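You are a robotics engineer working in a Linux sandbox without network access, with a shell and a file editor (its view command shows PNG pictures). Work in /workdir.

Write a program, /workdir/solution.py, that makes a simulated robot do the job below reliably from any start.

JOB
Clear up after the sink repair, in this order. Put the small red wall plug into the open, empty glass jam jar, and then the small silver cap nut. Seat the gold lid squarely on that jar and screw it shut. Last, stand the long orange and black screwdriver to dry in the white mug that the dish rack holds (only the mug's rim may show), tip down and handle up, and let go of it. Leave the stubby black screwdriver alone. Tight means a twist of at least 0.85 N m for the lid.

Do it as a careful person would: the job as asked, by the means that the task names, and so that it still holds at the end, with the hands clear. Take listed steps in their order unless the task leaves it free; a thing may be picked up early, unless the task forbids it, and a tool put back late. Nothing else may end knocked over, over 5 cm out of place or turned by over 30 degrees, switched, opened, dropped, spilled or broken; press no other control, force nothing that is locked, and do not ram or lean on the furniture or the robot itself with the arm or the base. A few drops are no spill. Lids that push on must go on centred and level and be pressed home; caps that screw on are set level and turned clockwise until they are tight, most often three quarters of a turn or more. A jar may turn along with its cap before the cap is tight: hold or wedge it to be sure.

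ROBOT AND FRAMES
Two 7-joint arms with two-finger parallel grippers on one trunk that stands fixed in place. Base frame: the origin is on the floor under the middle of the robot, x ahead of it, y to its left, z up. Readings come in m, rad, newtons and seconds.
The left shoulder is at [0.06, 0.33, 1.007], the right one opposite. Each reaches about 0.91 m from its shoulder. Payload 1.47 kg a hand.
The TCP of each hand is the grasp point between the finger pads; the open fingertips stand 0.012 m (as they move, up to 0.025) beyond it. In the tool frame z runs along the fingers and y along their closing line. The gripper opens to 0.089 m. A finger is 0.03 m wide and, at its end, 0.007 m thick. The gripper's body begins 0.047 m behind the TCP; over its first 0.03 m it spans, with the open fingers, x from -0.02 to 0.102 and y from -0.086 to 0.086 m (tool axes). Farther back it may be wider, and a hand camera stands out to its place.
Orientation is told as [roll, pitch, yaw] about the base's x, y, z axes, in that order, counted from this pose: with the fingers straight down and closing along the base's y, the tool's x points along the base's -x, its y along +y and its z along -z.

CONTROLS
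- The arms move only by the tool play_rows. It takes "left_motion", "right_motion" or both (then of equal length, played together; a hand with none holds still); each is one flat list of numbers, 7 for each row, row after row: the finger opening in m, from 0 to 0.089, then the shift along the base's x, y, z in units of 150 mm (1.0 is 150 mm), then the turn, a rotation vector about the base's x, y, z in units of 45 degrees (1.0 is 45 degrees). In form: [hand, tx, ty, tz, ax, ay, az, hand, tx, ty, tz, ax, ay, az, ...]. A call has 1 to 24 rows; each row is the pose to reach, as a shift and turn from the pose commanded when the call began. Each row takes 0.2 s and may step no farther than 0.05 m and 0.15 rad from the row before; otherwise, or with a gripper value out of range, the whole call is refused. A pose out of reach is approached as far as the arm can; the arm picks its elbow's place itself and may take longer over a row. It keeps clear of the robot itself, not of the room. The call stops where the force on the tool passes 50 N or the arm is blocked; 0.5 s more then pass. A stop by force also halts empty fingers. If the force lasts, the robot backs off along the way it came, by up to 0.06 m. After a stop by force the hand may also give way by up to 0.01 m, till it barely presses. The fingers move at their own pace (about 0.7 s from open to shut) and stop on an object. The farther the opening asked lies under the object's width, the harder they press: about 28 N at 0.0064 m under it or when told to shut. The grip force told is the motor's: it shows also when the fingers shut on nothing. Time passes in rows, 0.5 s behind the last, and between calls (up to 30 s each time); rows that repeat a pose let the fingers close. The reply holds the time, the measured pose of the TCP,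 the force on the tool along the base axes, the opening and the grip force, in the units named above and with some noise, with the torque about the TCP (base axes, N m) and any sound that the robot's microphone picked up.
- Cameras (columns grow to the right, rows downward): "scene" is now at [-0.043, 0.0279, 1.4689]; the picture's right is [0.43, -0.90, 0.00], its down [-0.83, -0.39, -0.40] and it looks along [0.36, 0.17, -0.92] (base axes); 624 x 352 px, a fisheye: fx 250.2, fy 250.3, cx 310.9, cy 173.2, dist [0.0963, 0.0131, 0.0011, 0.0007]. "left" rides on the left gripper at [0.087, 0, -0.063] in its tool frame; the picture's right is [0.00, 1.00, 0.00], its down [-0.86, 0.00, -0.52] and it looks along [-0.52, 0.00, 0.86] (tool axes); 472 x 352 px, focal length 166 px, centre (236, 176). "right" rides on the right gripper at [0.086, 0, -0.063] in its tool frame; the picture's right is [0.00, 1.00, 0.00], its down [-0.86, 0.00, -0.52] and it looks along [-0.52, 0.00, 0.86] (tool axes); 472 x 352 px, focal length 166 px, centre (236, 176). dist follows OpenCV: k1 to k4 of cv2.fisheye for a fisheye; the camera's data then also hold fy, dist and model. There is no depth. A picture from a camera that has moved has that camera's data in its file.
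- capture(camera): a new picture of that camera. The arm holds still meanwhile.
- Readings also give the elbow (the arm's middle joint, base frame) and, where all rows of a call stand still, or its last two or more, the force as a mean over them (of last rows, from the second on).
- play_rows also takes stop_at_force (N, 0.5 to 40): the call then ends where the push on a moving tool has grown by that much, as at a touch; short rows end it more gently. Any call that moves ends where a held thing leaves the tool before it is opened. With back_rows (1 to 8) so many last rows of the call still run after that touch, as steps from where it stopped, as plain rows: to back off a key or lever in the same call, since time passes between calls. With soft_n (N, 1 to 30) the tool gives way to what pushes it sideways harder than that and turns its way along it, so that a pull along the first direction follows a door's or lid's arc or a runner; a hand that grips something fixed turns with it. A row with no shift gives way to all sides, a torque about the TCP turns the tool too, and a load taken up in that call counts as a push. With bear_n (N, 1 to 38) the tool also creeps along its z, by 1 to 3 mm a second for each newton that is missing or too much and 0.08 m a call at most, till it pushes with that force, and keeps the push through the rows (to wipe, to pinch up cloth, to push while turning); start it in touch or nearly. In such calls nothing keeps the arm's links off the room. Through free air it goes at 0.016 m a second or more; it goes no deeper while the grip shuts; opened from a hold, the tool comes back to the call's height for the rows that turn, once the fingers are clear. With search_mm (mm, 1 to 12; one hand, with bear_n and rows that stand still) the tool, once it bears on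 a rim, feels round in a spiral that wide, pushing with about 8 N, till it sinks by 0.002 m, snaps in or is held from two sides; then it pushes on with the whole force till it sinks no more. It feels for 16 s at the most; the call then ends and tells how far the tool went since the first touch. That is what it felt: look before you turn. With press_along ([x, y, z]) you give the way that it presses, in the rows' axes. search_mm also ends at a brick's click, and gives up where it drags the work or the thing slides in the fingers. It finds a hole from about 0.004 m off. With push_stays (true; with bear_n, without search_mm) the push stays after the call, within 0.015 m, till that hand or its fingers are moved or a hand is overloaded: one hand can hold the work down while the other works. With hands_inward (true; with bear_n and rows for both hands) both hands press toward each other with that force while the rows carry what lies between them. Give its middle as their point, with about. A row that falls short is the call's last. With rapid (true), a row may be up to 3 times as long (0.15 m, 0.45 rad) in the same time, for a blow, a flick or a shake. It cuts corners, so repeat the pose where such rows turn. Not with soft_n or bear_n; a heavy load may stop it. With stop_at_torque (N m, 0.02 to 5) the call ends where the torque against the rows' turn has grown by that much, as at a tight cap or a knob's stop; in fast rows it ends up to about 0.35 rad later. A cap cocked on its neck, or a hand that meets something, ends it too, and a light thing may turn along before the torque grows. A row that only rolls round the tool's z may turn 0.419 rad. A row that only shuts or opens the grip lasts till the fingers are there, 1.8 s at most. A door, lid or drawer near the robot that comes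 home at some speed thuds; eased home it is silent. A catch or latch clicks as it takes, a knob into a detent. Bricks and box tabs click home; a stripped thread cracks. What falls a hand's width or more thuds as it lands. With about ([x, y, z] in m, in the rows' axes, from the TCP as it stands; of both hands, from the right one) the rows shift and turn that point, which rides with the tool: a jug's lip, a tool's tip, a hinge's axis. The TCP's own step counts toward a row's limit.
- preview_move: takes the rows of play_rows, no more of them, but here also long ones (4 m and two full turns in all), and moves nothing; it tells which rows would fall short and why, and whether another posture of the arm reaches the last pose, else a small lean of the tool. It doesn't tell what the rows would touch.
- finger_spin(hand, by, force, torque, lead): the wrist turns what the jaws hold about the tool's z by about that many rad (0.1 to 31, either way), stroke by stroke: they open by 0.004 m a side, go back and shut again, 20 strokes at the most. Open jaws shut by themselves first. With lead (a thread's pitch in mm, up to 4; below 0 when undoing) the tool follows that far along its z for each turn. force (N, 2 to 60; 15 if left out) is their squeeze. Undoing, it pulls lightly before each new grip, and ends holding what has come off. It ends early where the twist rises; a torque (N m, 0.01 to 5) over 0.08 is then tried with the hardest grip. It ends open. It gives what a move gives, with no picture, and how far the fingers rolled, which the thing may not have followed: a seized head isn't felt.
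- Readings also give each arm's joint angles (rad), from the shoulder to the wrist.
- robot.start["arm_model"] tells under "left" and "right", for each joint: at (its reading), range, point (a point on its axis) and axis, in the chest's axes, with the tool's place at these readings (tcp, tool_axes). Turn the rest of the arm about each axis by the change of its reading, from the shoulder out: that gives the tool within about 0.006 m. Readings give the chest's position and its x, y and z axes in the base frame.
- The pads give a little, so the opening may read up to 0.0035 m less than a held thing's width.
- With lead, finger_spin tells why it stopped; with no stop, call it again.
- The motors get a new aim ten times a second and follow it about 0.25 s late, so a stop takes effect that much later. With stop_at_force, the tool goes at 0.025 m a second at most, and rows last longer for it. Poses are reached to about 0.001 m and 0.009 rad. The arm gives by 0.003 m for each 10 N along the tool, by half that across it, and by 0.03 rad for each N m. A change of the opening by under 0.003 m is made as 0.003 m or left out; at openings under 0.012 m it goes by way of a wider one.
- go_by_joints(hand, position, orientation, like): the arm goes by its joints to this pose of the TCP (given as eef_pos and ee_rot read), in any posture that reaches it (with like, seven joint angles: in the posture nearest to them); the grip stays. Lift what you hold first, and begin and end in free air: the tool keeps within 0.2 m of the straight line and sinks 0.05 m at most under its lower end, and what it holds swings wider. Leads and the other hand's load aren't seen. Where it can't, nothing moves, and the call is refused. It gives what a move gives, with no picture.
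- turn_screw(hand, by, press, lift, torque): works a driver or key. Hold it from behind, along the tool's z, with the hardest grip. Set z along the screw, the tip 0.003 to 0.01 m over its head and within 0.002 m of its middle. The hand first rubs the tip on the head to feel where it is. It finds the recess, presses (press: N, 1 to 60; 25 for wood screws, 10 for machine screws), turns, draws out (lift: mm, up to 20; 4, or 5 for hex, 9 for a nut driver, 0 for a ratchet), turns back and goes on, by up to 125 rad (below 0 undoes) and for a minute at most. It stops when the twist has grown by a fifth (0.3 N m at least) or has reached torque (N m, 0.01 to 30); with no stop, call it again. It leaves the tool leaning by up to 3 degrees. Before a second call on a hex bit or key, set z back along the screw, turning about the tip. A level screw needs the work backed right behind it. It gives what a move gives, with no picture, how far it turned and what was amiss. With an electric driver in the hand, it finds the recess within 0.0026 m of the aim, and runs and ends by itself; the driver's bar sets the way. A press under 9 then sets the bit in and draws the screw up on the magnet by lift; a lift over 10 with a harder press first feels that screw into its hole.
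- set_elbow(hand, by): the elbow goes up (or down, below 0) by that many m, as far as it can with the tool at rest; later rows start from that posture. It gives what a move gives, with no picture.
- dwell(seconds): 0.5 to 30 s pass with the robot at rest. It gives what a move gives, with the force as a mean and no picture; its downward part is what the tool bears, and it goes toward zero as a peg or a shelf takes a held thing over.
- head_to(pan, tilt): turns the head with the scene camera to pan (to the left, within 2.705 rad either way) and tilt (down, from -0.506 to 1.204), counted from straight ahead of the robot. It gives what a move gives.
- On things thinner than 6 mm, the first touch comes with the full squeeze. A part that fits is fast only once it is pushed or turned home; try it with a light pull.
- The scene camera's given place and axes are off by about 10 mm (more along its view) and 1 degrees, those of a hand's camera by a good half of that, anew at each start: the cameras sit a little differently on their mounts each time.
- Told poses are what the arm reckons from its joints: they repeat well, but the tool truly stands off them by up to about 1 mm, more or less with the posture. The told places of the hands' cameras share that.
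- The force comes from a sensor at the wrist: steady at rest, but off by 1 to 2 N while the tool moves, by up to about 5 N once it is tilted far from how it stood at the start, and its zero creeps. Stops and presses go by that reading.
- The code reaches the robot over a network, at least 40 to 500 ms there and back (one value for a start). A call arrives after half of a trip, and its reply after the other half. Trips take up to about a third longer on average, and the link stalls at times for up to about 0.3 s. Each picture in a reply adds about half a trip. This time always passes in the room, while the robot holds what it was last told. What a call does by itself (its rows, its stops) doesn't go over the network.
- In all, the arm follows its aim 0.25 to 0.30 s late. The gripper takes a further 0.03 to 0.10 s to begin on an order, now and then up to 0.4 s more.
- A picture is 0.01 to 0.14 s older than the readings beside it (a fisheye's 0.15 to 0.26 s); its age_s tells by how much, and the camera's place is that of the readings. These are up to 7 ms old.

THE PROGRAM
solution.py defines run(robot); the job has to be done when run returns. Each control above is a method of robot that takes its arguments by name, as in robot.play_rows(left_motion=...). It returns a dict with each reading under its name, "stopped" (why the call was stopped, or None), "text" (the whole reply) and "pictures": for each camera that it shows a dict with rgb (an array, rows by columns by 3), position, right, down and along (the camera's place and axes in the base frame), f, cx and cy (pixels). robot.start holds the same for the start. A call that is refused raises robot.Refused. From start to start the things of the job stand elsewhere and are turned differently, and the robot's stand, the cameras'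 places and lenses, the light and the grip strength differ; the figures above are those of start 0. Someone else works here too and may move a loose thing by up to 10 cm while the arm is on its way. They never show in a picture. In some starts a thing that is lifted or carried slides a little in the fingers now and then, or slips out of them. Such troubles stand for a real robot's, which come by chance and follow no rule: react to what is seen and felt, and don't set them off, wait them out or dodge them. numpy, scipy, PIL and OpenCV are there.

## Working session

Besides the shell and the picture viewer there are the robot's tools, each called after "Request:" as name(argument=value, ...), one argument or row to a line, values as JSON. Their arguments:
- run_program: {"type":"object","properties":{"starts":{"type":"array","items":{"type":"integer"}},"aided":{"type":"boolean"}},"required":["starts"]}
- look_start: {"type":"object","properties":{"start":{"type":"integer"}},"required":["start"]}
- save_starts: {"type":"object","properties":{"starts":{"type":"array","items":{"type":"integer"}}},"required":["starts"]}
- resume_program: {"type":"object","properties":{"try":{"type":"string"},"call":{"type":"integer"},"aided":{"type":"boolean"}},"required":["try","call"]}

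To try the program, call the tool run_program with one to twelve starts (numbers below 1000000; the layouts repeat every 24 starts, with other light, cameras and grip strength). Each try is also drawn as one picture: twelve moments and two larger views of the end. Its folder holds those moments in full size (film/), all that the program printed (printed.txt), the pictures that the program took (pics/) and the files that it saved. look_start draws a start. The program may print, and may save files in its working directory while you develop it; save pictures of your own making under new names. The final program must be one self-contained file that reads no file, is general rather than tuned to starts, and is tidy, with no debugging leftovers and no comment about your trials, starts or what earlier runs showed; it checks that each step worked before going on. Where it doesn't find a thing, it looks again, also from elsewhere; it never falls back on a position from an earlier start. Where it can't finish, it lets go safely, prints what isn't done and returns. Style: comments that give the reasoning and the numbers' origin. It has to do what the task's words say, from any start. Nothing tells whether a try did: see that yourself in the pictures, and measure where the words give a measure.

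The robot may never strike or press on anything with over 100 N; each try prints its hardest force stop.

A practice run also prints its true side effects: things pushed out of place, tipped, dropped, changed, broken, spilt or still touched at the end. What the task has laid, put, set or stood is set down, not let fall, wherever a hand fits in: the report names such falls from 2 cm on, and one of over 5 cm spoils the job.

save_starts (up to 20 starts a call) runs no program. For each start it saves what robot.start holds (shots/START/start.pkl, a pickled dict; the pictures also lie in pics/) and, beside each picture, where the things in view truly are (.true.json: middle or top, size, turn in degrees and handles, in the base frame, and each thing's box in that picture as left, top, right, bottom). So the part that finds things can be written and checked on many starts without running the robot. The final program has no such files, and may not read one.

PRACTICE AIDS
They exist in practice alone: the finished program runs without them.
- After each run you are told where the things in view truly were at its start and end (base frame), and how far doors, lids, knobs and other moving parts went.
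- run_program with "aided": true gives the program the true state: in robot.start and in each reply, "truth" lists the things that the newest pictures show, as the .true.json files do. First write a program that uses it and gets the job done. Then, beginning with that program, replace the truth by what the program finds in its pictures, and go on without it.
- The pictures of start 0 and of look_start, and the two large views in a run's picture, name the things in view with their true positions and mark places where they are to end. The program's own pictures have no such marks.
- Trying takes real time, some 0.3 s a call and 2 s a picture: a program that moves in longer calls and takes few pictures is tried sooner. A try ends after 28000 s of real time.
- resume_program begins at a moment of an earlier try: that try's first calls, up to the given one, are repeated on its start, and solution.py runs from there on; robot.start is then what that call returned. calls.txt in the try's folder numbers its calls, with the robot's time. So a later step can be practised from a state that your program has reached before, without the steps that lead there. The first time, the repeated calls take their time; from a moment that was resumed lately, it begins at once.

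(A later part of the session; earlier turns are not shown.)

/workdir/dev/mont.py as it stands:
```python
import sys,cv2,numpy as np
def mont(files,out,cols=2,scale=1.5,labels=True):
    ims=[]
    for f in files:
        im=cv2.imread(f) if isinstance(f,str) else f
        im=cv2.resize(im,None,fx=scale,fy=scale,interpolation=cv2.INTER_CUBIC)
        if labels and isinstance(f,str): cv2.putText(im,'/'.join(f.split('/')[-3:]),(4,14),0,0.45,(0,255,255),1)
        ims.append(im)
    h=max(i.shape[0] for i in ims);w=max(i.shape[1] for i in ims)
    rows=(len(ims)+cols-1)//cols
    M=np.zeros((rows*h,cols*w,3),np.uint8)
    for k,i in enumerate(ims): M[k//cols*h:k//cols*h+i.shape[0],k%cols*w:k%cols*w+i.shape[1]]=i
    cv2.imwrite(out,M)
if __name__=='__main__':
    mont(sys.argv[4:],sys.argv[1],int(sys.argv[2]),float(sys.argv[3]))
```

View /tmp/m.png

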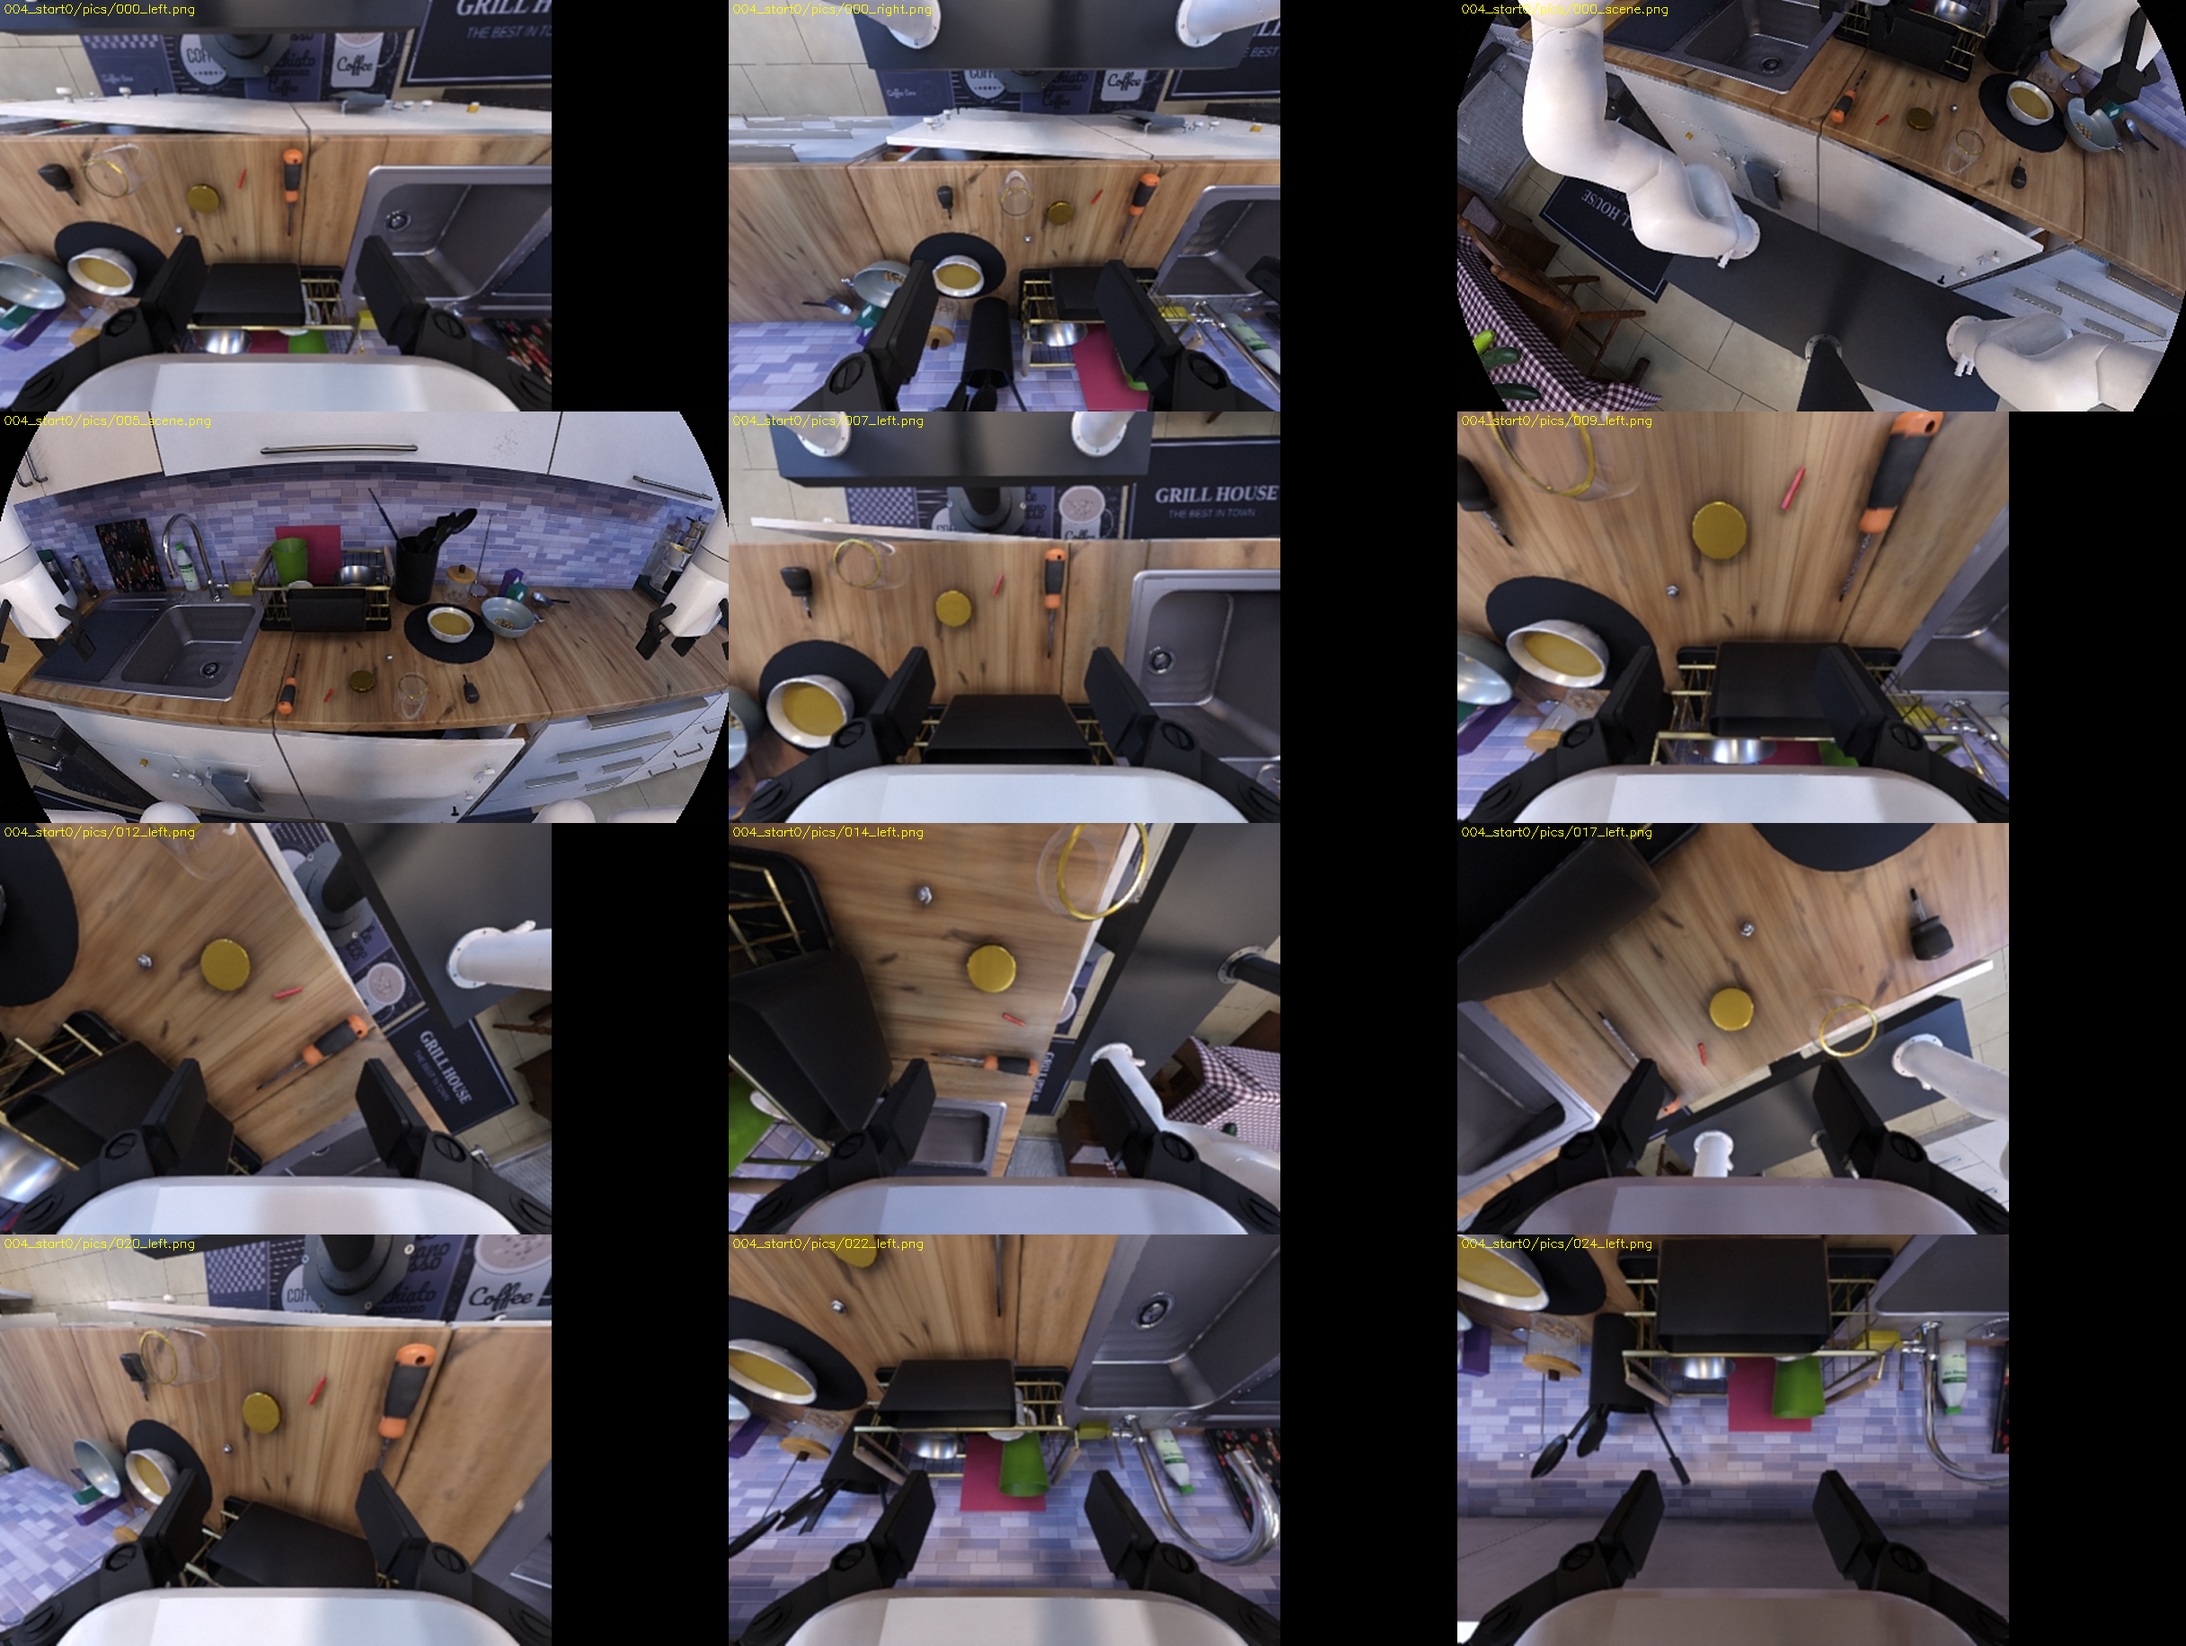

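```bash
cd /workdir; cut -c1-260 runs/007_start0/printed.txt | sed 's/ j \[.*\] \[/ [/' | head -50; ls runs/007_start0; python3 - <<'E'
import pickle
d=pickle.load(open('/workdir/shots/0/start.pkl','rb'))
for h in('left','right'):
    for k,v in d['arm_model'][h].items(): print(h,k,v)
E
```

```text
[86.1] move right [ 0.3938 -0.1038  1.0397] err [0. 0. 0.] [-0.002 -0.001 -0.   ] F [-2.8, -2.1, 8.0] M [-0.05, 0.16, -0.01] w 0.0639 27.6 []
   TRUE {'name': 'lid', 'centre': [0.394, -0.104, 1.025], 'yaw': 129.0, 'tilt': 0, 'foot_top_z': [1.018, 1.033]}
   TRUE {'name': 'empty jam jar', 'centre': [0.394, -0.104, 0.979], 'yaw': -116.0, 'tilt': 0, 'foot_top_z': [0.93, 1.028]}
[88.0] move right [ 0.394  -0.1037  1.0394] err [ 0.2  0.1 -0.3] [0.002 0.001 0.001] F [-2.3, -2.2, 8.1] M [-0.09, -0.01, 0.05] w 0.0639 28.1 []
   left [-0.5, 1.2, 0.6] [0.06, 0.09, -0.05] [0.051, 1.51, 2.299]
   TRUE {'name': 'lid', 'centre': [0.394, -0.104, 1.025], 'yaw': 106.0, 'tilt': 0, 'foot_top_z': [1.017, 1.033]}
   TRUE {'name': 'empty jam jar', 'centre': [0.394, -0.104, 0.979], 'yaw': -117.0, 'tilt': 0, 'foot_top_z': [0.93, 1.028]}
[89.8] move right [ 0.3941 -0.1036  1.0392] err [ 0.1  0.1 -0.2] [-0.001  0.    -0.001] F [-2.2, -2.1, 8.1] M [-0.05, 0.0, 0.06] w 0.0639 28.1 []
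   left [-0.1, 1.2, 0.6] [0.05, 0.07, -0.11] [0.051, 1.51, 2.299]
   TRUE {'name': 'lid', 'centre': [0.394, -0.104, 1.025], 'yaw': 83.0, 'tilt': 0, 'foot_top_z': [1.017, 1.032]}
   TRUE {'name': 'empty jam jar', 'centre': [0.394, -0.104, 0.979], 'yaw': -117.0, 'tilt': 0, 'foot_top_z': [0.93, 1.028]}
[91.5] move right [ 0.394  -0.1037  1.0392] err [-0.1 -0.1  0. ] [-0.001  0.     0.002] F [-0.3, -0.2, -0.4] M [0.04, -0.04, -0.01] w 0.0795 0.0 []
[93.3] move right [ 0.3939 -0.1034  1.0341] err [-0.2  0.2 -5.1] [-0.002 -0.002  0.   ] F [0.0, 0.0, -0.4] M [0.01, 0.01, 0.0] w 0.0795 0.1 []
[94.9] move right [ 0.3937 -0.1037  1.0342] err [-0.4 -0.1 -5. ] [-0.002 -0.002  0.   ] F [0.2, -0.4, -0.3] M [0.05, 0.03, 0.0] w 0.0648 28.0 []
[97.2] move right [ 0.3935 -0.1035  1.0336] err [-0.6  0.1 -5.6] [-0.007 -0.002  0.017] F [-2.5, -2.0, 8.0] M [-0.06, 0.17, 0.46] w 0.0648 27.6 []
   left [-0.3, 3.0, 0.3] [0.06, -0.05, -0.46] [-0.005, 1.511, 2.231]
   TRUE {'name': 'lid', 'centre': [0.394, -0.104, 1.024], 'yaw': 38.0, 'tilt': 0, 'foot_top_z': [1.017, 1.032]}
   TRUE {'name': 'empty jam jar', 'centre': [0.394, -0.104, 0.979], 'yaw': -117.0, 'tilt': 0, 'foot_top_z': [0.93, 1.028]}
[99.8] move right [ 0.3926 -0.1031  1.0315] err [-0.9  0.4 -2.1] [ 0.009 -0.003  0.014] F [-4.5, -2.5, 6.9] M [-0.02, 0.03, 1.0] w 0.0636 25.2 []
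   left [1.8, 2.0, 0.6] [0.07, 0.19, -0.96] [0.068, 1.508, 2.29]
   TRUE {'name': 'lid', 'centre': [0.393, -0.102, 1.024], 'yaw': 8.0, 'tilt': 0, 'foot_top_z': [1.016, 1.032]}
   TRUE {'name': 'empty jam jar', 'centre': [0.393, -0.102, 0.979], 'yaw': -128.0, 'tilt': 0, 'foot_top_z': [0.93, 1.028]}
[101.5] move right [ 0.393  -0.1034  1.0316] err [ 0.4 -0.3  0.1] [-0.002  0.    -0.004] F [0.0, 0.1, -0.1] M [0.01, -0.01, 0.0] w 0.0795 0.1 []
[103.2] move right [ 0.394  -0.1036  1.0281] err [ 1.4 -0.5 -3.4] [-0.004 -0.004 -0.03 ] F [-0.1, 0.0, -0.5] M [0.01, -0.01, 0.0] w 0.0795 0.0 []
[104.9] move right [ 0.3938 -0.1026  1.0287] err [ 1.2  0.5 -2.8] [ 0.001 -0.005 -0.033] F [0.1, 2.9, 1.3] M [0.05, 0.01, 0.03] w 0.0645 27.9 []
[106.4] move right [ 0.3947 -0.103   1.0281] err [ 2.1  0.1 -3.4] [-0.002 -0.008  0.561] F [1.3, 1.3, -0.3] M [0.08, 0.02, -0.05] w 0.0636 25.5 ['stopped in row 3 (right hand): the torque grew by the amount a
   left [-1.6, 0.0, 0.0] [-0.05, 0.0, -0.03] [0.028, 1.508, 2.251]
   TRUE {'name': 'lid', 'centre': [0.392, -0.103, 1.024], 'yaw': 9.0, 'tilt': 0, 'foot_top_z': [1.016, 1.032]}
   TRUE {'name': 'empty jam jar', 'centre': [0.392, -0.103, 0.979], 'yaw': -128.0, 'tilt': 0, 'foot_top_z': [0.93, 1.028]}
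[107.8] move right [ 0.3947 -0.103   1.0281] err [0. 0. 0.] [0.    0.    0.008] F [0.0, 0.0, -0.3] M [0.01, 0.0, 0.0] w 0.0852 0.0 []
[109.1] move right [ 0.3941 -0.1032  1.1276] err [-0.6 -0.2 -0.5] [ 0.002 -0.001  0.01 ] F [0.0, -0.1, -0.5] M [0.04, -0.01, 0.0] w 0.0852 0.0 []
   TRUE {'name': 'lid', 'centre': [0.391, -0.103, 1.024], 'yaw': 9.0, 'tilt': 0, 'foot_top_z': [1.016, 1.032]}
   TRUE {'name': 'empty jam jar', 'centre': [0.391, -0.103, 0.979], 'yaw': -128.0, 'tilt': 0, 'foot_top_z': [0.93, 1.028]}
[110.5] move left [ 0.3894 -0.1001  0.9928] err [-0.5 -0.6  0.1] [ 0.003  0.001 -0.026] F [-1.1, 1.0, 0.1] M [0.02, 0.1, -0.05] w 0.0888 0.1 []
[111.5] move left [ 0.3894 -0.1001  0.9928] err [ 49.6536 -62.7309  -4.837 ] [ 0.003  0.001 -0.027] F [-1.1, 1.1, 0.0] M [-0.01, 0.09, -0.06] w 0.0888 0.0 ['left hand out of reach, approached as far as the
   TRUE {'name': 'lid', 'centre': [0.391, -0.103, 1.024], 'yaw': 9.0, 'tilt': 0, 'foot_top_z': [1.016, 1.031]}
   TRUE {'name': 'empty jam jar', 'centre': [0.391, -0.103, 0.979], 'yaw': -128.0, 'tilt': 0, 'foot_top_z': [0.93, 1.028]}
calls.txt
film
film.png
log.pkl
pics
printed.txt
solution.py
left at [0.72588, -0.34208, -0.15149, 1.64061, -0.05149, 1.83853, -2.57262]
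left range [[-3.05433, 3.05433], [-2.02458, 2.05949], [-3.05433, 3.05433], [-0.05236, 3.15905], [-3.05433, 3.05433], [-1.65806, 3.10669], [-3.05433, 3.05433]]
left point [[0.06, 0.33, 0.0], [0.06, 0.33, 0.0], [-0.0135, 0.3952, 0.276], [0.0283, 0.3687, 0.2934], [0.2914, 0.2053, 0.4588], [0.2914, 0.2053, 0.4588], [0.3554, 0.1642, 0.3619]]
left axis [[0.0, 0.0, -1.0], [0.6638, 0.7479, 0.0], [0.2509, -0.2227, -0.9421], [0.5498, 0.8338, -0.0507], [-0.8123, 0.5195, -0.265], [0.539, 0.8423, -0.001], [0.0001, 0.0011, 1.0]]
left slides [False, False, False, False, False, False, False]
left tcp [0.3554, 0.164, 0.2121]
left tool_axes [[-1.0, 0.0003, 0.0001], [0.0003, 1.0, -0.0011], [-0.0001, -0.0011, -1.0]]
right at [0.69394, -0.28885, 0.01833, 1.39993, 0.00977, 2.03069, -2.42531]
right range [[-3.05433, 3.05433], [-2.02458, 2.05949], [-3.05433, 3.05433], [-0.05236, 3.15905], [-3.05433, 3.05433], [-1.65806, 3.10669], [-3.05433, 3.05433]]
right point [[0.06, -0.33, 0.0], [0.06, -0.33, 0.0], [-0.0041, -0.3834, 0.2809], [0.0339, -0.3504, 0.2958], [0.2396, -0.1715, 0.5172], [0.2396, -0.1715, 0.5172], [0.2967, -0.1214, 0.4202]]
right axis [[0.0, 0.0, 1.0], [-0.6396, 0.7687, 0.0], [-0.2189, -0.1821, 0.9586], [-0.6531, 0.7573, -0.0052], [0.6772, 0.5871, 0.4435], [-0.6564, 0.7544, 0.0035], [-0.0026, 0.0024, -1.0]]
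right slides [False, False, False, False, False, False, False]
right tcp [0.2963, -0.1211, 0.2704]
right tool_axes [[-1.0, 0.0003, 0.0026], [0.0003, 1.0, 0.0024], [-0.0026, 0.0024, -1.0]]
```

```bash
cd /workdir; python3 dev/mont.py /tmp/m.png 3 1.3 $(ls runs/004_start0/pics/*.png | sed -n '13,15p;23,28p')
```

```text
(no output)
```

View /tmp/m.png

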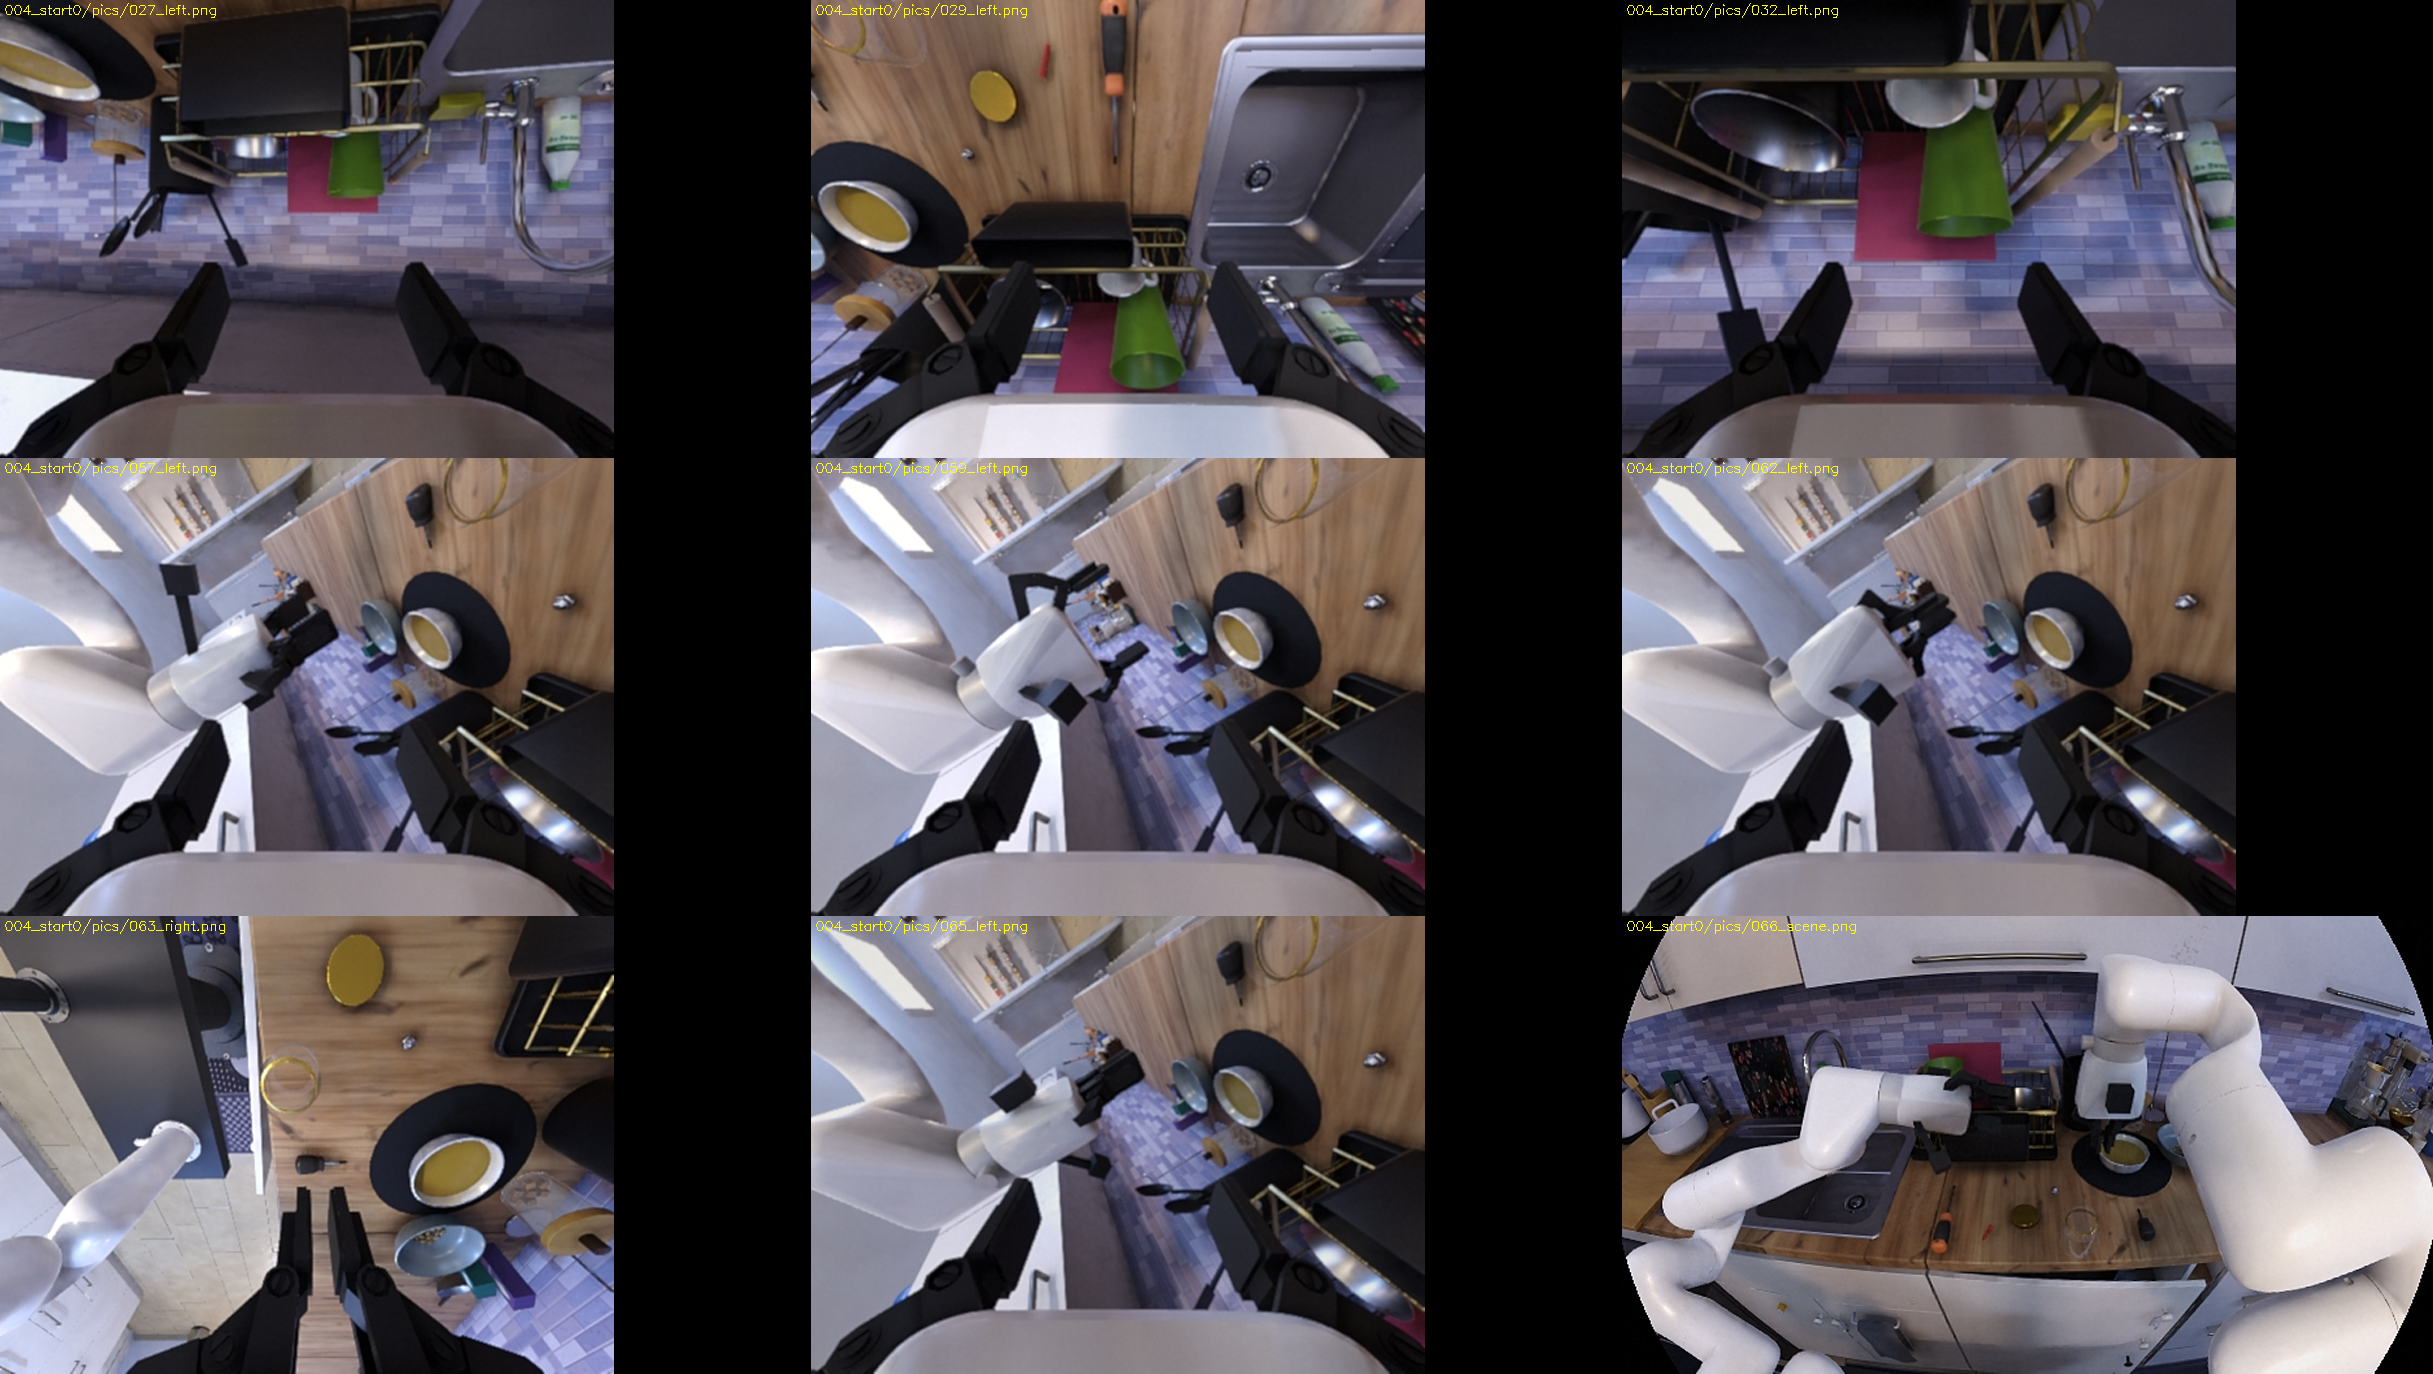

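```bash
cd /workdir; grep -h -A1 "like" runs/00[568]_start0/printed.txt | sed 's/err.* j / j /' | cut -c1-170; cat runs/008_start0/calls.txt | cut -c1-160 | head -12
```

```text
   like [-0.2836 -0.6356  0.      1.9145  0.      1.8627  2.8579]
[8.3] go left [0.3002 0.4    1.2003]  j [-0.332, -0.635, 0.023, 1.913, 0.017, 1.864, 2.831] []
   like [ 0.8562  0.286   0.      1.4117 -0.0001  1.4437 -1.8838]
[9.9] go right [0.4261 0.0923 1.0597]  j [0.82, 0.288, 0.045, 1.408, -0.014, 1.445, -1.874] []
--
   like [ 0.5969 -0.2506  0.      1.95   -0.      1.4421 -2.5446]
[21.8] go right [ 0.3944 -0.1023  1.0897]  j [0.609, -0.246, -0.01, 1.946, -0.002, 1.443, -2.543] []
--
   like [ 0.4938  0.2958  0.      1.3981 -0.0001  1.4475 -1.9495]
[33.4] go right [ 0.5542 -0.0636  1.0604]  j [0.529, 0.298, -0.044, 1.393, 0.016, 1.452, -1.96] []
--
   like [ 0.5969 -0.2506  0.      1.95   -0.      1.4421 -2.5446]
[44.4] go right [ 0.3937 -0.1031  1.0896]  j [0.593, -0.25, 0.002, 1.95, 0.002, 1.443, -2.546] []
--
   like [ 0.6923  0.1934  0.      1.4794  0.      1.4685 -2.449 ]
[54.6] go right [0.47   0.0102 1.0796]  j [0.634, 0.199, 0.068, 1.473, -0.01, 1.475, -2.44] []
--
   like [ 0.419  -0.2044  0.      1.7613 -0.0004  1.585   1.3194]
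[67.2] go right [ 0.434  -0.1636  1.14  ]  j [0.394, -0.208, 0.021, 1.765, 0.005, 1.581, 1.314] []
--
   like [ 1.3069 -0.6403 -0.4     2.7037 -2.9572  0.5086  2.7487]
[71.6] go left [ 0.3382 -0.0332  1.0849]  j [1.339, -0.649, -0.433, 2.707, -2.948, 0.517, 2.721] []
--
   like [ 0.6297 -0.5904 -0.4     1.8294 -0.2279  1.8579 -2.9152]
[3.7] go right [ 0.3506 -0.349   1.2003]  j [0.632, -0.59, -0.4, 1.829, -0.229, 1.855, -2.908] []
   like [ 0.4253 -0.4902  0.      2.2844 -0.0753  1.1928 -2.6941]
[5.3] go left [0.4056 0.1903 1.0583]  j [0.429, -0.487, -0.003, 2.281, -0.075, 1.197, -2.693] []
--
   like [ 0.8504 -0.7294 -0.6     2.2757  0.8234  0.3115 -1.2448]
[15.0] go left [0.5402 0.2588 1.2864]  j [0.412, -0.579, -0.339, 2.224, 1.222, 0.555, -1.485] []
1 1.5 s head_to
2 3.7 s go_by_joints
3 5.3 s go_by_joints
4 6.6 s play_rows
5 6.7 s capture
6 8.2 s play_rows
7 9.5 s play_rows
8 9.7 s capture
9 11.4 s play_rows
10 11.5 s capture
11 15.0 s go_by_joints
12 15.2 s capture
```

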